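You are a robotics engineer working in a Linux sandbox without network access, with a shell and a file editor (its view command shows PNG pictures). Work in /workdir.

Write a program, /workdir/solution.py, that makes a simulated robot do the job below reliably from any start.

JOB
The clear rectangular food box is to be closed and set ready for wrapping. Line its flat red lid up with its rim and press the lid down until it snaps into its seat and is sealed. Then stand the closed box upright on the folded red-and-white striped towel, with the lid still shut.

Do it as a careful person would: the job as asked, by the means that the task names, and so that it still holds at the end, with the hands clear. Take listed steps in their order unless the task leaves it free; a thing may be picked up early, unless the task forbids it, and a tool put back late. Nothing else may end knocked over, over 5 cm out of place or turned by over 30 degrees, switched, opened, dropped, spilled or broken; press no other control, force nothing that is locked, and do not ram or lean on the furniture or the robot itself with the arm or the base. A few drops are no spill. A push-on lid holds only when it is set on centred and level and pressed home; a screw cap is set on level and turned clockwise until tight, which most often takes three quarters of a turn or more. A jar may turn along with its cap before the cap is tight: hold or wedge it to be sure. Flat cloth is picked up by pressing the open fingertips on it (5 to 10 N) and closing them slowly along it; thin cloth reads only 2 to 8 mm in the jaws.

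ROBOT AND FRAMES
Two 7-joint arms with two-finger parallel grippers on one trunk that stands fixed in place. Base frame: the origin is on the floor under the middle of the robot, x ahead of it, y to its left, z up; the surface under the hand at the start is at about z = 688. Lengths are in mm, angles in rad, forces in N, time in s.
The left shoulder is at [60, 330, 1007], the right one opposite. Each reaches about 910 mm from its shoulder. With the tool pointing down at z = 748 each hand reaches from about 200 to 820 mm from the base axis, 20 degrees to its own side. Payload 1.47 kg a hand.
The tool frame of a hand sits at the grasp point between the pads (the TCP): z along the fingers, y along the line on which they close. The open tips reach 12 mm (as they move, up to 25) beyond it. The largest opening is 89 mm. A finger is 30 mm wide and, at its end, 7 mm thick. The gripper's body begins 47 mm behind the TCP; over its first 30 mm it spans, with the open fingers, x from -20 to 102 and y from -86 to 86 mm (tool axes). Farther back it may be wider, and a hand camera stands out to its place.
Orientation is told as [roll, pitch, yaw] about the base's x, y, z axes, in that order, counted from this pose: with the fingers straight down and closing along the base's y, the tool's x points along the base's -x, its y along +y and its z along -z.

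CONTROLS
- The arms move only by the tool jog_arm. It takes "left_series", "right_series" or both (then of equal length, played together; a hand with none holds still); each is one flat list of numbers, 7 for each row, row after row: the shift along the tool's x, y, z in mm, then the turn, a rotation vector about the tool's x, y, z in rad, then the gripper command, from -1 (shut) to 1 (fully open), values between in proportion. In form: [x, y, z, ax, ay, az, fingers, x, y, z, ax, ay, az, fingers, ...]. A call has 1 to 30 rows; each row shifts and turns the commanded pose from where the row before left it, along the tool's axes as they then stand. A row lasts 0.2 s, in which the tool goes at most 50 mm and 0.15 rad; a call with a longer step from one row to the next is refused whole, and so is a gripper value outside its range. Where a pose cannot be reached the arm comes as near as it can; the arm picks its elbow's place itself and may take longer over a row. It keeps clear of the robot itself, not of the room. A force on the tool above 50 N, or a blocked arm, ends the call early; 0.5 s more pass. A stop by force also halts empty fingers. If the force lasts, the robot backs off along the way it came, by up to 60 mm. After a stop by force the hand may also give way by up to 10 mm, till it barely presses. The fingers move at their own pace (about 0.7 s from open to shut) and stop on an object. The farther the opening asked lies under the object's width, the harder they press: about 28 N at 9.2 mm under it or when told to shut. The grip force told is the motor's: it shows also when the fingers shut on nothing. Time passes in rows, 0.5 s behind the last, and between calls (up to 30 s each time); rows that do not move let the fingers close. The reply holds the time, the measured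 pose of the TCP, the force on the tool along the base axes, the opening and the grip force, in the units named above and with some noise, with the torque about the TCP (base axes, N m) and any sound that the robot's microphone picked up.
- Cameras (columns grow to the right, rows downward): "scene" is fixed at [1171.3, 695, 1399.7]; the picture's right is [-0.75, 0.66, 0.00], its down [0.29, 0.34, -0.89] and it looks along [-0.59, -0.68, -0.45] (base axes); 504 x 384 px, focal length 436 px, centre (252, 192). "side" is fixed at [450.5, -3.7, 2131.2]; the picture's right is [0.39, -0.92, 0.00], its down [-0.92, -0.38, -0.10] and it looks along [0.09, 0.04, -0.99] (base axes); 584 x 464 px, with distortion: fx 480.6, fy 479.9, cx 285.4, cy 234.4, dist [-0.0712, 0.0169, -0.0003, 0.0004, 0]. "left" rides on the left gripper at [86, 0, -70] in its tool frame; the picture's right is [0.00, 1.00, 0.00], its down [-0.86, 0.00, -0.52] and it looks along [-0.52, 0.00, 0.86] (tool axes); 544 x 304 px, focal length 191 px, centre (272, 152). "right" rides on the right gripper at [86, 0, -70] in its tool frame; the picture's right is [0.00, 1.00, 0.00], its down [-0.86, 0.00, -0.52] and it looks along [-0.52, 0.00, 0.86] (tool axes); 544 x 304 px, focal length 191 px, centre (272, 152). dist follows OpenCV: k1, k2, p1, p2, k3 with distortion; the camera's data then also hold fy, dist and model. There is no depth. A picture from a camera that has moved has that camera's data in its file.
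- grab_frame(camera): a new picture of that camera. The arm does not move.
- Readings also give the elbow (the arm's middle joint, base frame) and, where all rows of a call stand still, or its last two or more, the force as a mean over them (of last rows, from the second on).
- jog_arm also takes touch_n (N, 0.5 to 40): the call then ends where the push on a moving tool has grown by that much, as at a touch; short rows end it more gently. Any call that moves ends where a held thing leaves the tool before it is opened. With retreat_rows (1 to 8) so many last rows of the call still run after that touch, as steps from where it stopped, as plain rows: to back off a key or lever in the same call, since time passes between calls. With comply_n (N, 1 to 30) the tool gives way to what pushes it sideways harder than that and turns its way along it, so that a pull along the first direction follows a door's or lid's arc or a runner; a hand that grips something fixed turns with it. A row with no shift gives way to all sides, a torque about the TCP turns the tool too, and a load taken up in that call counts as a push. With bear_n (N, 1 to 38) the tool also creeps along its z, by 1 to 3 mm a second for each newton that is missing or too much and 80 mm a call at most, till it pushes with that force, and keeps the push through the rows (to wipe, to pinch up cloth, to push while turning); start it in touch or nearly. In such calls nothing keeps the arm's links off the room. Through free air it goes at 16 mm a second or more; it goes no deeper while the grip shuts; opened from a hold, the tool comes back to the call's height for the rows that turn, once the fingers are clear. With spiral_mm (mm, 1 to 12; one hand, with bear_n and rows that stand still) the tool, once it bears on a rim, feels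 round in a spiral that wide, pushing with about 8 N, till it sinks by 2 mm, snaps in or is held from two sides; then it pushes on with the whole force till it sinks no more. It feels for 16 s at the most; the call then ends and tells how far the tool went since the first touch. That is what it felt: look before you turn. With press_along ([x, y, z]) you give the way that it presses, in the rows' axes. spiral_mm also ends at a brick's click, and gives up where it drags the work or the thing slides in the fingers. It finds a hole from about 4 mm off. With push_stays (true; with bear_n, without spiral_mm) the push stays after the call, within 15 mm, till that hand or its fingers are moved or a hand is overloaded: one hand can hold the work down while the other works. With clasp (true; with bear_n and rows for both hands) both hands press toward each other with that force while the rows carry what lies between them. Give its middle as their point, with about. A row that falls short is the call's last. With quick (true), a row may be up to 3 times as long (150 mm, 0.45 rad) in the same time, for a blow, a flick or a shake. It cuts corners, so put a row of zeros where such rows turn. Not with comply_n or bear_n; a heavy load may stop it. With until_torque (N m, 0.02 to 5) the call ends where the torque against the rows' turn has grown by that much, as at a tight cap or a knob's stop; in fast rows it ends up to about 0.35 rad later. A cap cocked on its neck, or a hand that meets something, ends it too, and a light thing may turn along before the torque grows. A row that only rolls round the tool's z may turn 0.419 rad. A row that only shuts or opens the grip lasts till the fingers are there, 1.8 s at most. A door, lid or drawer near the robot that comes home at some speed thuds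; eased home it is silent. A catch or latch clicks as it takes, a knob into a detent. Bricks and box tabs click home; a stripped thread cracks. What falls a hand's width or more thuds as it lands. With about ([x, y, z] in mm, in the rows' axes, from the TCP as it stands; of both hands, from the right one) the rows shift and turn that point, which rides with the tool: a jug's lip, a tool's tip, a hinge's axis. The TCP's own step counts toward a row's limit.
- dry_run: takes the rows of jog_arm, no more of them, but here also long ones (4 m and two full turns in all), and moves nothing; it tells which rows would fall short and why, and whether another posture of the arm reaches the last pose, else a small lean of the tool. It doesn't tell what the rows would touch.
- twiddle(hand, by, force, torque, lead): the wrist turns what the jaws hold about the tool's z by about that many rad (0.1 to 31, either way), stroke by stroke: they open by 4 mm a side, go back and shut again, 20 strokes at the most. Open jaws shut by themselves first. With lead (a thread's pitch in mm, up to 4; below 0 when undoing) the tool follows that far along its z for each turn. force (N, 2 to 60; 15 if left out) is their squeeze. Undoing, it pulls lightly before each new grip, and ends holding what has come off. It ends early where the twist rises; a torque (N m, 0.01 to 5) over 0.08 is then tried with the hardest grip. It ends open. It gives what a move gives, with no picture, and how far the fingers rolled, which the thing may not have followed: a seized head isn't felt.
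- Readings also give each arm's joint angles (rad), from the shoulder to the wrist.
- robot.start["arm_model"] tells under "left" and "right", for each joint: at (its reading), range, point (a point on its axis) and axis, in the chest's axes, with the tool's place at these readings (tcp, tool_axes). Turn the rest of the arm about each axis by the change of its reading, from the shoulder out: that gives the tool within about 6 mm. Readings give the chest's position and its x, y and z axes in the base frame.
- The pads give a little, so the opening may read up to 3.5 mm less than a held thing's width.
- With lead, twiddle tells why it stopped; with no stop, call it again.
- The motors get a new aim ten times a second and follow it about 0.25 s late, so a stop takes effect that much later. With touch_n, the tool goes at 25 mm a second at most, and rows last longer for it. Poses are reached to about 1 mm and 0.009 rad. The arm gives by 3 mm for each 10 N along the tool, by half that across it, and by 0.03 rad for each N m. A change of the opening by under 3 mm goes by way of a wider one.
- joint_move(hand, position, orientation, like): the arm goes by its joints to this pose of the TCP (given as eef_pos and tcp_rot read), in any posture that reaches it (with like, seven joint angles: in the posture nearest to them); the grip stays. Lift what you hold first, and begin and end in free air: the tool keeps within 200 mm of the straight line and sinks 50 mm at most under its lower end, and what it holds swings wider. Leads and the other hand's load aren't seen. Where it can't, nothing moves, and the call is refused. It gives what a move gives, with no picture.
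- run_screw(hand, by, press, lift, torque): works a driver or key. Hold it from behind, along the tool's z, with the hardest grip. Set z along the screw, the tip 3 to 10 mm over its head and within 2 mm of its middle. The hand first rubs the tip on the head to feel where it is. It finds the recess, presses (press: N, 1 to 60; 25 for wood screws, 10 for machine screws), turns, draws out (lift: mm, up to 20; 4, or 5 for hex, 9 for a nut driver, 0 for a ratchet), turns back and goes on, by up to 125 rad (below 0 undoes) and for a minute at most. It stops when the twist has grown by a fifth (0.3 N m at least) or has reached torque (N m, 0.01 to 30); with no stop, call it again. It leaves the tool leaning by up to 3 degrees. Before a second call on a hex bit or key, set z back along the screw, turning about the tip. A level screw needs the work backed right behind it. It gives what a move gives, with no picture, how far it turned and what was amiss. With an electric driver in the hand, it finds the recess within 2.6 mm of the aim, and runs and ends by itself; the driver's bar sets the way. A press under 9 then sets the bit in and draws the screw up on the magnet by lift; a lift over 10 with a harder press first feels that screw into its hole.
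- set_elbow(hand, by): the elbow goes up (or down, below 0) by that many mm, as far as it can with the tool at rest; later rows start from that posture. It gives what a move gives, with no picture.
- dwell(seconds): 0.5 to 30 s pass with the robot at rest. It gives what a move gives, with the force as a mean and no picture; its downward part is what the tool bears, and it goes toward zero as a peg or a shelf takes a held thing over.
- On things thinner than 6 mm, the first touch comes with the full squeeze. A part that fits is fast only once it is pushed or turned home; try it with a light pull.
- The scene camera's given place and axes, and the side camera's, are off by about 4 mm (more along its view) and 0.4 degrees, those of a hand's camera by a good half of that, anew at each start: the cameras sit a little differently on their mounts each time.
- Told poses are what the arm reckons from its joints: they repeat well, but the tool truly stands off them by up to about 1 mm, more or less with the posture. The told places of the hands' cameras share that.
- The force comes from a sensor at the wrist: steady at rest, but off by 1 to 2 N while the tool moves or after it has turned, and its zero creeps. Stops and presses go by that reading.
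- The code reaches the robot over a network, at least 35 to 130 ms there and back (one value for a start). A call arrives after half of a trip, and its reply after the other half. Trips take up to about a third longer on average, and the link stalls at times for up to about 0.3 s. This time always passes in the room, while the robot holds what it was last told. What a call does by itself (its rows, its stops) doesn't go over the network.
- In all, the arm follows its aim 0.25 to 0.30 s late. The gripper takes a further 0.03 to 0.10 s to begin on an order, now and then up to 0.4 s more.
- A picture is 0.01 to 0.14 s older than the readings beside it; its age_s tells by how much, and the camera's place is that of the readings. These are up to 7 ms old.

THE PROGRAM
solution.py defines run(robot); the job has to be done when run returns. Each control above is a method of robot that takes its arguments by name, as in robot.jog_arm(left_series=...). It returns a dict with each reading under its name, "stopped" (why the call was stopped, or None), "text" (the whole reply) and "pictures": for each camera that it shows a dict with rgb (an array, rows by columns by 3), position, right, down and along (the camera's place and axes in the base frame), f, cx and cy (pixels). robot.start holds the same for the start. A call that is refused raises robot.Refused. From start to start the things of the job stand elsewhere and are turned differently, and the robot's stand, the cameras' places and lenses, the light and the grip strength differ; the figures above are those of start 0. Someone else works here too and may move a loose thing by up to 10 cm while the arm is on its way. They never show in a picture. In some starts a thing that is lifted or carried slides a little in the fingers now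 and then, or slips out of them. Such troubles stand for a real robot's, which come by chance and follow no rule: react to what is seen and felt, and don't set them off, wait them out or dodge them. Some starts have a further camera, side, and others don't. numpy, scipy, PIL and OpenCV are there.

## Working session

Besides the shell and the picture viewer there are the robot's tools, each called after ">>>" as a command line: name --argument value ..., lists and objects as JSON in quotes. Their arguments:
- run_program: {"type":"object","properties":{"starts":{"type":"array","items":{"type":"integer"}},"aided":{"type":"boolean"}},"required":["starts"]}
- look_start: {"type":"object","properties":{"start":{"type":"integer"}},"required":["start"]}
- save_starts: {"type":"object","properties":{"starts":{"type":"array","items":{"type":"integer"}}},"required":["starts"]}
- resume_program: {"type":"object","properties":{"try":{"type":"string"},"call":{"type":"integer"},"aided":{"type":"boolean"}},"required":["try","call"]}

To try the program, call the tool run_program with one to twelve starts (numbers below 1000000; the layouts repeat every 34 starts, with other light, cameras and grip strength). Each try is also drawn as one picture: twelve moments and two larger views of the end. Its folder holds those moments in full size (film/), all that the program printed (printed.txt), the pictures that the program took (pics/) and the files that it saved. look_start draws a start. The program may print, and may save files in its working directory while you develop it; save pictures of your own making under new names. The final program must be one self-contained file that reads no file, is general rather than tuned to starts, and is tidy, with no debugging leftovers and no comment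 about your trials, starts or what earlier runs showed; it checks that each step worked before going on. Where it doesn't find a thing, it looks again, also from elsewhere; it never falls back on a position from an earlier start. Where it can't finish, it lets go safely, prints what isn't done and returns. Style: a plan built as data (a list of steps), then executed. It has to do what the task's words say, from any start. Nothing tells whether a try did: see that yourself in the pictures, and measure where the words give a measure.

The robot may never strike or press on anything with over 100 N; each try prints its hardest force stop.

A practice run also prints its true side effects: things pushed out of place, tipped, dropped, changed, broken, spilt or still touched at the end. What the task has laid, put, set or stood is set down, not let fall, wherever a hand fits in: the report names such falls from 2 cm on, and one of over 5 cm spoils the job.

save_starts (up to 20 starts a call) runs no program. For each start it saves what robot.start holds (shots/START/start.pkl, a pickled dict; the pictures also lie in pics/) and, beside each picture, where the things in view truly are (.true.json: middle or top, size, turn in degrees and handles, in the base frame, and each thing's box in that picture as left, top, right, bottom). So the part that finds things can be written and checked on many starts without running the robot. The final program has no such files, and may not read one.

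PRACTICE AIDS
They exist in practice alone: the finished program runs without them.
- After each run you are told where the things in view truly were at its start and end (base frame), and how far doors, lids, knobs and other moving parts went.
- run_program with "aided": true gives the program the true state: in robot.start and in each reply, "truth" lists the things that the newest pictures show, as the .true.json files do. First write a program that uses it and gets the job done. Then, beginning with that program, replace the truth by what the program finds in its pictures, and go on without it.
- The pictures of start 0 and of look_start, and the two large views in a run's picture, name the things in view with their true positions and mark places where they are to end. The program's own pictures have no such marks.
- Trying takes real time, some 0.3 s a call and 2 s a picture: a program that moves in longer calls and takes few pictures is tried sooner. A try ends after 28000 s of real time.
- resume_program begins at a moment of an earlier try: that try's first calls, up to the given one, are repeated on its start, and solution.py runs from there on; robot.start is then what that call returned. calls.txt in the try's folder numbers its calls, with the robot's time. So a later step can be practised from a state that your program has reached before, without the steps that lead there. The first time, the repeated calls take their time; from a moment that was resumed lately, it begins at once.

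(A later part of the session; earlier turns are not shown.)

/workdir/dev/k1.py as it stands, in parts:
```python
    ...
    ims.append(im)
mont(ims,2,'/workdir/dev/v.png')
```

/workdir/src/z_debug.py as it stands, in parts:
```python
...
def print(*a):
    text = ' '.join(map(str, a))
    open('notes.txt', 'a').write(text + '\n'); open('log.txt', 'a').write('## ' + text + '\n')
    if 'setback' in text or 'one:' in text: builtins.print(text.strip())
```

>>> run_program --starts '[7,9,11,13,14,15,16,17,19]' --aided true

```text
start 7: the program ran to its end; ended at 163 s after 173 calls; force stops 0; side effects: none; picture: runs/028_start7/film.png
truly, at the start (base frame, mm): food box middle [767.0, -276.0, 940.0], turned -55.0 degrees; folded tea towel middle [794.0, 168.0, 918.0], turned -19.0 degrees; lid middle [516.0, -21.0, 928.0], turned -135.0 degrees
truly, at the end (base frame, mm): food box middle [793.0, 169.0, 957.0], turned -63.0 degrees; folded tea towel middle [794.0, 168.0, 918.0], turned -19.0 degrees
truly, parts that move: wide unit top drawer slides from 0 (shut) to 420 (open) mm: 0 at the start, 0 to 0 on the way, 0 at the end; dial turns from 0 (shut) to 355 (open) degrees: 0 at the start, 0 to 0 on the way, 0 at the end
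setback: the box is 73 mm from where it was
Done: the closed box stands on the towel.

start 9: the program ran to its end; ended at 141 s after 158 calls; force stops 0; side effects: none; picture: runs/028_start9/film.png
truly, at the start (base frame, mm): food box middle [718.0, -268.0, 940.0], turned 21.0 degrees; folded tea towel middle [725.0, 91.0, 918.0], turned -69.0 degrees; spray head middle [264.0, -825.0, 1159.0], slid to -0.0 (shut 0.0, open 70.0); tap spout middle [357.0, -920.0, 1256.0], turned to -0.0 degrees (shut 0.0, open 75.0); lid middle [516.0, -21.0, 928.0], turned -135.0 degrees; steel pot middle [278.0, -659.0, 764.0], turned -135.0 degrees; mug middle [410.0, -645.0, 772.0], turned -94.0 degrees; tap lever middle [361.0, -1034.0, 1049.0], turned to 0.0 degrees (shut 0.0, open 32.0); soap pump middle [693.0, -762.0, 1092.0], slid to -0.0 (shut 0.0, open 13.0); tap temperature knob middle [366.0, -1029.0, 991.0], turned to -0.0 degrees (shut -45.0, open 45.0); mug middle [492.0, -700.0, 772.0], turned -37.0 degrees; wooden cup middle [355.0, -553.0, 751.0], turned -115.0 degrees; mug middle [425.0, -497.0, 772.0], turned -16.0 degrees; tall cut glass middle [531.0, -616.0, 785.0], turned -123.0 degrees
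truly, at the end (base frame, mm): food box middle [725.0, 91.0, 957.0], turned 118.0 degrees; folded tea towel middle [725.0, 91.0, 918.0], turned -69.0 degrees
truly, parts that move: spray head slides from 0 (shut) to 70 (open) mm: -0 at the start, -0 to -0 on the way, -0 at the end; tap spout turns from 0 (shut) to 75 (open) degrees: -0 at the start, -0 to -0 on the way, -0 at the end; tap lever turns from 0 (shut) to 32 (open) degrees: 0 at the start, 0 to 0 on the way, 0 at the end; soap pump slides from 0 (shut) to 13 (open) mm: -0 at the start, -0 to -0 on the way, -0 at the end; tap temperature knob turns from -45 (shut) to 45 (open) degrees: -0 at the start, -0 to -0 on the way, -0 at the end; wide unit top drawer slides from 0 (shut) to 420 (open) mm: 0 at the start, 0 to 0 on the way, 0 at the end
Done: the closed box stands on the towel.

start 11: the program ran to its end; ended at 129 s after 154 calls; force stops 0; side effects: none; picture: runs/028_start11/film.png
truly, at the start (base frame, mm): food box middle [607.0, 325.0, 940.0], turned 145.0 degrees; folded tea towel middle [378.0, 633.0, 918.0], turned 109.0 degrees; tumbler middle [585.0, 515.0, 956.0], turned -90.0 degrees; lid middle [330.0, 300.0, 928.0], turned -90.0 degrees; mug middle [588.0, 625.0, 965.0], turned -150.0 degrees; measuring jug middle [625.0, 785.0, 982.0], turned -130.0 degrees; cereal bowl middle [740.0, 610.0, 944.0], turned -90.0 degrees
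truly, at the end (base frame, mm): food box middle [377.0, 633.0, 957.0], turned 118.0 degrees; folded tea towel middle [378.0, 633.0, 918.0], turned 110.0 degrees; spray boost button middle [702.0, -446.0, 1164.0], slid to -0.0 (shut 0.0, open 2.0); spray head middle [720.0, -447.0, 1159.0], slid to -0.0 (shut 0.0, open 70.0); lid middle [377.0, 633.0, 986.0], turned -62.0 degrees; tumbler middle [585.0, 515.0, 956.0], turned -90.0 degrees
truly, parts that move: spray boost button slides from 0 (shut) to 2 (open) mm: -0 at the start, -0 to -0 on the way, -0 at the end; spray head slides from 0 (shut) to 70 (open) mm: -0 at the start, -0 to -0 on the way, -0 at the end; wide unit top drawer slides from 0 (shut) to 420 (open) mm: 0 at the start, 0 to 0 on the way, 0 at the end; kettle switch turns from 0 (shut) to 14 (open) degrees: 0 at the start, 0 to 0 on the way, 0 at the end; dial turns from 0 (shut) to 355 (open) degrees: 0 at the start, 0 to 0 on the way, 0 at the end
Done: the closed box stands on the towel.

start 13: the program ran to its end; ended at 154 s after 156 calls; force stops 0; side effects: none; picture: runs/028_start13/film.png
truly, at the start (base frame, mm): food box middle [624.0, -224.0, 940.0], turned 0.0 degrees; folded tea towel middle [663.0, 104.0, 918.0], turned 114.0 degrees; spray head middle [229.0, -861.0, 1159.0], slid to -0.0 (shut 0.0, open 70.0); tap spout middle [321.0, -955.0, 1256.0], turned to -0.0 degrees (shut 0.0, open 75.0); lid middle [481.0, -56.0, 928.0], turned -135.0 degrees; soap pump middle [657.0, -798.0, 1092.0], slid to -0.0 (shut 0.0, open 13.0); mug middle [375.0, -681.0, 772.0], turned -94.0 degrees; steel pot middle [242.0, -695.0, 764.0], turned -135.0 degrees; tall cut glass middle [495.0, -652.0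, 785.0], turned -123.0 degrees; mug middle [389.0, -532.0, 772.0], turned -16.0 degrees; hand soap bottle middle [661.0, -797.0, 992.0], turned -123.0 degrees; mug middle [457.0, -735.0, 772.0], turned -37.0 degrees; tap lever middle [325.0, -1069.0, 1049.0], turned to 0.0 degrees (shut 0.0, open 32.0); wooden cup middle [320.0, -588.0, 751.0], turned -115.0 degrees
truly, at the end (base frame, mm): food box middle [665.0, 101.0, 957.0], turned -63.0 degrees; folded tea towel middle [663.0, 104.0, 918.0], turned 114.0 degrees; lid middle [665.0, 101.0, 986.0], turned -63.0 degrees
truly, parts that move: spray head slides from 0 (shut) to 70 (open) mm: -0 at the start, -0 to -0 on the way, -0 at the end; tap spout turns from 0 (shut) to 75 (open) degrees: -0 at the start, -0 to -0 on the way, -0 at the end; soap pump slides from 0 (shut) to 13 (open) mm: -0 at the start, -0 to -0 on the way, -0 at the end; tap lever turns from 0 (shut) to 32 (open) degrees: 0 at the start, 0 to 0 on the way, 0 at the end; wide unit top drawer slides from 0 (shut) to 420 (open) mm: 0 at the start, 0 to 0 on the way, 0 at the end
Done: the closed box stands on the towel.

start 14: the program ran to its end; ended at 141 s after 156 calls; force stops 0; side effects: none; picture: runs/028_start14/film.png
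truly, at the start (base frame, mm): food box middle [768.0, -191.0, 940.0], turned -69.0 degrees; folded tea towel middle [810.0, 212.0, 918.0], turned -13.0 degrees; spray head middle [264.0, -825.0, 1159.0], slid to -0.0 (shut 0.0, open 70.0); tap spout middle [357.0, -920.0, 1256.0], turned to -0.0 degrees (shut 0.0, open 75.0); lid middle [516.0, -21.0, 928.0], turned -135.0 degrees; soap pump middle [693.0, -762.0, 1092.0], slid to -0.0 (shut 0.0, open 13.0); mug middle [410.0, -645.0, 772.0], turned -94.0 degrees; steel pot middle [278.0, -659.0, 764.0], turned -135.0 degrees; tall cut glass middle [531.0, -616.0, 785.0], turned -123.0 degrees; hand soap bottle middle [696.0, -762.0, 992.0], turned -123.0 degrees; mug middle [425.0, -497.0, 772.0], turned -16.0 degrees; mug middle [492.0, -700.0, 772.0], turned -37.0 degrees
truly, at the end (base frame, mm): food box middle [810.0, 212.0, 957.0], turned -64.0 degrees; folded tea towel middle [810.0, 212.0, 918.0], turned -13.0 degrees
truly, parts that move: spray head slides from 0 (shut) to 70 (open) mm: -0 at the start, -0 to -0 on the way, -0 at the end; tap spout turns from 0 (shut) to 75 (open) degrees: -0 at the start, -0 to -0 on the way, -0 at the end; soap pump slides from 0 (shut) to 13 (open) mm: -0 at the start, -0 to -0 on the way, -0 at the end; wide unit top drawer slides from 0 (shut) to 420 (open) mm: 0 at the start, 0 to 0 on the way, 0 at the end; dial turns from 0 (shut) to 355 (open) degrees: 0 at the start, 0 to 0 on the way, 0 at the end
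Done: the closed box stands on the towel.

start 15: the program ran to its end; ended at 136 s after 157 calls; force stops 0; side effects: none; picture: runs/028_start15/film.png
truly, at the start (base frame, mm): food box middle [750.0, -175.0, 940.0], turned -134.0 degrees; folded tea towel middle [786.0, 196.0, 918.0], turned -105.0 degrees; lid middle [516.0, -21.0, 928.0], turned -135.0 degrees
truly, at the end (base frame, mm): food box middle [786.0, 196.0, 957.0], turned -63.0 degrees; folded tea towel middle [786.0, 196.0, 918.0], turned -105.0 degrees
truly, parts that move: wide unit top drawer slides from 0 (shut) to 420 (open) mm: 0 at the start, 0 to 0 on the way, 0 at the end
Done: the closed box stands on the towel.

start 16: the program ran to its end; ended at 136 s after 156 calls; force stops 0; side effects: none; picture: runs/028_start16/film.png
truly, at the start (base frame, mm): food box middle [750.0, -313.0, 940.0], turned 77.0 degrees; folded tea towel middle [771.0, 176.0, 918.0], turned 174.0 degrees; spray head middle [264.0, -825.0, 1159.0], slid to -0.0 (shut 0.0, open 70.0); tap spout middle [357.0, -920.0, 1256.0], turned to -0.0 degrees (shut 0.0, open 75.0); lid middle [516.0, -21.0, 928.0], turned -135.0 degrees; steel pot middle [278.0, -659.0, 764.0], turned -135.0 degrees; mug middle [410.0, -645.0, 772.0], turned -94.0 degrees; tap temperature knob middle [366.0, -1029.0, 991.0], turned to -0.0 degrees (shut -45.0, open 45.0); mug middle [492.0, -700.0, 772.0], turned -37.0 degrees; wooden cup middle [355.0, -553.0, 751.0], turned -115.0 degrees; mug middle [425.0, -497.0, 772.0], turned -16.0 degrees; tall cut glass middle [531.0, -616.0, 785.0], turned -123.0 degrees; wine glass middle [524.0, -770.0, 814.0], turned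 -135.0 degrees; hand soap bottle middle [696.0, -762.0, 992.0], turned -123.0 degrees; short glass middle [473.0, -555.0, 754.0], turned -105.0 degrees
truly, at the end (base frame, mm): food box middle [771.0, 176.0, 957.0], turned 117.0 degrees; folded tea towel middle [771.0, 176.0, 918.0], turned 174.0 degrees
truly, parts that move: spray head slides from 0 (shut) to 70 (open) mm: -0 at the start, -0 to -0 on the way, -0 at the end; tap spout turns from 0 (shut) to 75 (open) degrees: -0 at the start, -0 to -0 on the way, -0 at the end; tap temperature knob turns from -45 (shut) to 45 (open) degrees: -0 at the start, -0 to -0 on the way, -0 at the end; wide unit top drawer slides from 0 (shut) to 420 (open) mm: 0 at the start, 0 to 0 on the way, 0 at the end
Done: the closed box stands on the towel.

start 17: the program ran to its end; ended at 145 s after 155 calls; force stops 0; side effects: none; picture: runs/028_start17/film.png
truly, at the start (base frame, mm): food box middle [786.0, -269.0, 940.0], turned -174.0 degrees; folded tea towel middle [760.0, 186.0, 918.0], turned 53.0 degrees; spray boost button middle [252.0, -812.0, 1164.0], slid to -0.0 (shut 0.0, open 2.0); spray head middle [264.0, -825.0, 1159.0], slid to -0.0 (shut 0.0, open 70.0); tap spout middle [357.0, -920.0, 1256.0], turned to -0.0 degrees (shut 0.0, open 75.0); lid middle [516.0, -21.0, 928.0], turned -135.0 degrees; steel pot middle [278.0, -659.0, 764.0], turned -135.0 degrees; tap lever middle [361.0, -1034.0, 1049.0], turned to 0.0 degrees (shut 0.0, open 32.0); mug middle [410.0, -645.0, 772.0], turned -94.0 degrees; tap temperature knob middle [366.0, -1029.0, 991.0], turned to -0.0 degrees (shut -45.0, open 45.0)
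truly, at the end (base frame, mm): food box middle [760.0, 186.0, 957.0], turned 116.0 degrees; folded tea towel middle [760.0, 186.0, 918.0], turned 53.0 degrees
truly, parts that move: spray boost button slides from 0 (shut) to 2 (open) mm: -0 at the start, -0 to -0 on the way, -0 at the end; spray head slides from 0 (shut) to 70 (open) mm: -0 at the start, -0 to -0 on the way, -0 at the end; tap spout turns from 0 (shut) to 75 (open) degrees: -0 at the start, -0 to -0 on the way, -0 at the end; tap lever turns from 0 (shut) to 32 (open) degrees: 0 at the start, 0 to 0 on the way, 0 at the end; tap temperature knob turns from -45 (shut) to 45 (open) degrees: -0 at the start, -0 to -0 on the way, -0 at the end; wide unit top drawer slides from 0 (shut) to 420 (open) mm: 0 at the start, 0 to 0 on the way, 0 at the end
Done: the closed box stands on the towel.

start 19: the program ran to its end; ended at 137 s after 156 calls; force stops 0; side effects: none; picture: runs/028_start19/film.png
truly, at the start (base frame, mm): food box middle [773.0, -210.0, 940.0], turned 151.0 degrees; folded tea towel middle [733.0, 145.0, 918.0], turned 158.0 degrees; spray boost button middle [287.0, -776.0, 1164.0], slid to -0.0 (shut 0.0, open 2.0); spray head middle [299.0, -790.0, 1159.0], slid to -0.0 (shut 0.0, open 70.0); tap spout middle [392.0, -884.0, 1256.0], turned to -0.0 degrees (shut 0.0, open 75.0); lid middle [552.0, 14.0, 928.0], turned -135.0 degrees; tap lever middle [396.0, -999.0, 1049.0], turned to 0.0 degrees (shut 0.0, open 32.0); soap pump middle [728.0, -727.0, 1092.0], slid to -0.0 (shut 0.0, open 13.0); tap temperature knob middle [401.0, -994.0, 991.0], turned to -0.0 degrees (shut -45.0, open 45.0); steel pot middle [313.0, -624.0, 764.0], turned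 -135.0 degrees
truly, at the end (base frame, mm): food box middle [734.0, 141.0, 957.0], turned 116.0 degrees; folded tea towel middle [733.0, 145.0, 918.0], turned 158.0 degrees
truly, parts that move: spray boost button slides from 0 (shut) to 2 (open) mm: -0 at the start, -0 to -0 on the way, -0 at the end; spray head slides from 0 (shut) to 70 (open) mm: -0 at the start, -0 to -0 on the way, -0 at the end; tap spout turns from 0 (shut) to 75 (open) degrees: -0 at the start, -0 to -0 on the way, -0 at the end; tap lever turns from 0 (shut) to 32 (open) degrees: 0 at the start, 0 to 0 on the way, 0 at the end; soap pump slides from 0 (shut) to 13 (open) mm: -0 at the start, -0 to -0 on the way, -0 at the end; tap temperature knob turns from -45 (shut) to 45 (open) degrees: -0 at the start, -0 to -0 on the way, -0 at the end; wide unit top drawer slides from 0 (shut) to 420 (open) mm: 0 at the start, 0 to 0 on the way, 0 at the end
Done: the closed box stands on the towel.
```

```bash
cd /workdir/dev && cat > ds.py <<'EOF'
import pickle, glob, os, re, numpy as np, cv2
def runs():
    return sorted(d for d in glob.glob('/workdir/runs/0*') if os.path.exists(d + '/look005.pkl'))
def looks(d):
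    return [pickle.load(open(f, 'rb')) for f in sorted(glob.glob(d + '/look*.pkl'))]
def sheet(ims, cols, name='/workdir/dev/v.png', size=(408, 228), labels=None):
    t = []
    for i, im in enumerate(ims):
        s = min(size[0] / im.shape[1], size[1] / im.shape[0]); r = cv2.resize(im, None, fx=s, fy=s, interpolation=cv2.INTER_AREA if s < 1 else cv2.INTER_NEAREST)
        c = np.zeros((size[1], size[0], 3), np.uint8); c[:r.shape[0], :r.shape[1]] = r[:size[1], :size[0]] if r.ndim == 3 else r[:size[1], :size[0], None]
        if labels: cv2.putText(c, str(labels[i]), (3, 13), 0, 0.45, (255, 255, 0), 1)
        t.append(c)
    while len(t) % cols: t.append(np.zeros_like(t[0]))
    cv2.imwrite(name, np.vstack([np.hstack(t[i:i + cols]) for i in range(0, len(t), cols)])[..., ::-1])
EOF
python - <<'EOF'
from ds import *
L=looks('/workdir/runs/028_start19')
ims=[];lab=[]
for i,r in enumerate(L):
    if i>=21 and i<25: continue
    for c in ('left','right'):
        if c in r['pics'] and len(ims)<32 and not (r['what']=='towel' and c=='right') and i not in (5,7,15,19,20): ims.append(r['pics'][c]['rgb']); lab.append('%d %s %s'%(i+1,r['what'],c))
sheet(ims,4,labels=lab,size=(360,201))
print(len(ims))
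for d in runs():
    r=looks(d)[0] if False else pickle.load(open(d+'/look001.pkl','rb'))
    print(d[-12:], {c:(p['rgb'].shape[:2],round(p['f']),int(p['rgb'].mean())) for c,p in r['pics'].items()})
EOF
```

```text
26
s/021_start3 {'left': ((304, 544), 191, 135), 'right': ((304, 544), 191, 130), 'scene': ((384, 504), 467, 160), 'side': ((464, 584), 431, 131)}
s/022_start0 {'left': ((304, 544), 191, 99), 'right': ((304, 544), 191, 80), 'scene': ((384, 504), 436, 116), 'side': ((464, 584), 481, 113)}
s/022_start3 {'left': ((304, 544), 191, 135), 'right': ((304, 544), 191, 124), 'scene': ((384, 504), 467, 160), 'side': ((464, 584), 431, 131)}
s/023_start0 {'left': ((304, 544), 191, 99), 'right': ((304, 544), 191, 80), 'scene': ((384, 504), 436, 116), 'side': ((464, 584), 481, 113)}
/023_start18 {'left': ((304, 544), 191, 113), 'right': ((304, 544), 191, 118), 'scene': ((384, 504), 464, 124), 'side': ((464, 584), 431, 121)}
s/023_start3 {'left': ((304, 544), 191, 135), 'right': ((304, 544), 191, 130), 'scene': ((384, 504), 467, 160), 'side': ((464, 584), 431, 131)}
s/024_start1 {'left': ((304, 544), 191, 96), 'right': ((304, 544), 191, 105), 'scene': ((384, 504), 506, 134), 'side': ((464, 584), 471, 120)}
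/024_start10 {'left': ((304, 544), 191, 100), 'right': ((304, 544), 191, 108), 'scene': ((384, 504), 464, 107), 'side': ((464, 584), 412, 116)}
/024_start11 {'left': ((304, 544), 191, 111), 'right': ((304, 544), 191, 116), 'scene': ((384, 504), 528, 122), 'side': ((464, 584), 587, 129)}
/024_start12 {'left': ((304, 544), 191, 100), 'right': ((304, 544), 191, 115), 'scene': ((384, 504), 405, 126), 'side': ((464, 584), 319, 108)}
/024_start13 {'left': ((304, 544), 191, 94), 'right': ((304, 544), 191, 108), 'scene': ((384, 504), 496, 111), 'side': ((464, 584), 587, 129)}
s/024_start2 {'left': ((304, 544), 191, 113), 'right': ((304, 544), 191, 113), 'scene': ((384, 504), 403, 112), 'side': ((464, 584), 519, 136)}
s/024_start4 {'left': ((304, 544), 191, 122), 'right': ((304, 544), 191, 139), 'scene': ((384, 504), 528, 108), 'side': ((464, 584), 587, 129)}
s/024_start5 {'left': ((304, 544), 191, 99), 'right': ((304, 544), 191, 110), 'scene': ((384, 504), 491, 120), 'side': ((464, 584), 432, 111)}
s/024_start6 {'left': ((304, 544), 191, 113), 'right': ((304, 544), 191, 112), 'scene': ((384, 504), 528, 116), 'side': ((464, 584), 360, 128)}
s/024_start8 {'left': ((304, 544), 191, 100), 'right': ((304, 544), 191, 85), 'scene': ((384, 504), 484, 118), 'side': ((464, 584), 576, 101)}
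/028_start11 {'left': ((304, 544), 191, 112), 'right': ((304, 544), 191, 119), 'scene': ((384, 504), 528, 123), 'side': ((464, 584), 587, 129)}
/028_start13 {'left': ((304, 544), 191, 97), 'right': ((304, 544), 191, 110), 'scene': ((384, 504), 496, 111), 'side': ((464, 584), 587, 130)}
/028_start14 {'left': ((304, 544), 191, 106), 'right': ((304, 544), 191, 99), 'scene': ((384, 504), 526, 124), 'side': ((464, 584), 459, 124)}
/028_start15 {'left': ((304, 544), 191, 95), 'right': ((304, 544), 191, 140), 'scene': ((384, 504), 500, 133), 'side': ((464, 584), 545, 121)}
/028_start16 {'left': ((304, 544), 191, 107), 'right': ((304, 544), 191, 100), 'scene': ((384, 504), 470, 115), 'side': ((464, 584), 513, 121)}
/028_start17 {'left': ((304, 544), 191, 114), 'right': ((304, 544), 191, 116), 'scene': ((384, 504), 502, 125), 'side': ((464, 584), 587, 134)}
/028_start19 {'left': ((304, 544), 191, 120), 'right': ((304, 544), 191, 127), 'scene': ((384, 504), 514, 127), 'side': ((464, 584), 418, 127)}
s/028_start7 {'left': ((304, 544), 191, 114), 'right': ((304, 544), 191, 109), 'scene': ((384, 504), 421, 116), 'side': ((464, 584), 473, 118)}
s/028_start9 {'left': ((304, 544), 191, 91), 'right': ((304, 544), 191, 130), 'scene': ((384, 504), 440, 111), 'side': ((464, 584), 587, 113)}
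```

View /workdir/dev/v.png

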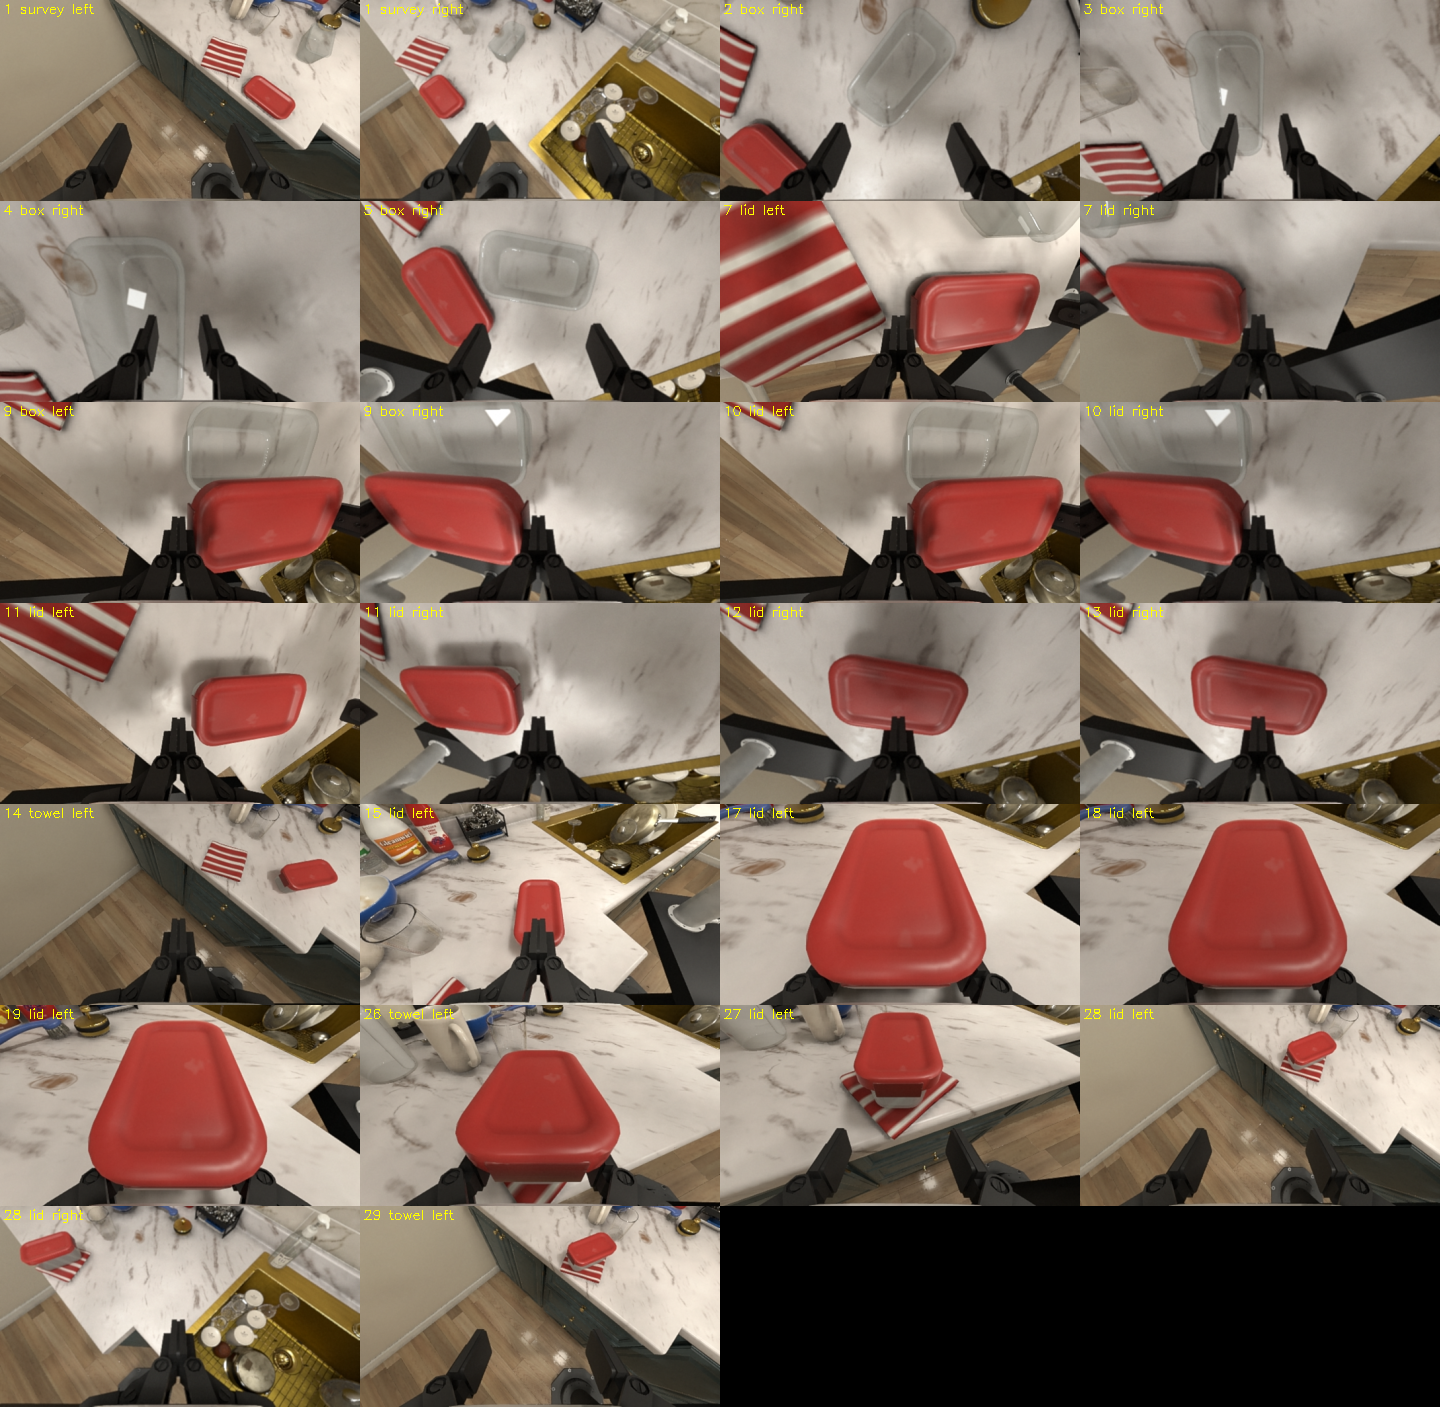

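```bash
cd /workdir/dev && cat > q1.py <<'EOF'
from ds import *
import sys
ims=[];lab=[]
for d,i,c in (('028_start19',2,'right'),('024_start8',2,'right'),('028_start9',9,'left'),('023_start3',2,'left'),('028_start15',1,'right'),('024_start12',1,'scene')):
    r=pickle.load(open('/workdir/runs/%s/look%03d.pkl'%(d,i),'rb')); im=r['pics'][c]['rgb']
    f=cv2.GaussianBlur(im.astype(np.float32),(0,0),1.0); l=np.log(f+6)
    lum=l.mean(2); gr=l[...,1]-l[...,0]
    n=lambda a,s: np.clip(128+(a-np.median(a))*s,0,255).astype(np.uint8)
    ims+= [im,n(lum,300),n(gr,1500)]; lab+=[d+c,'lum','g-r']
sheet(ims,3,labels=lab,size=(500,280))
EOF
python q1.py
```

```text
(no output)
```

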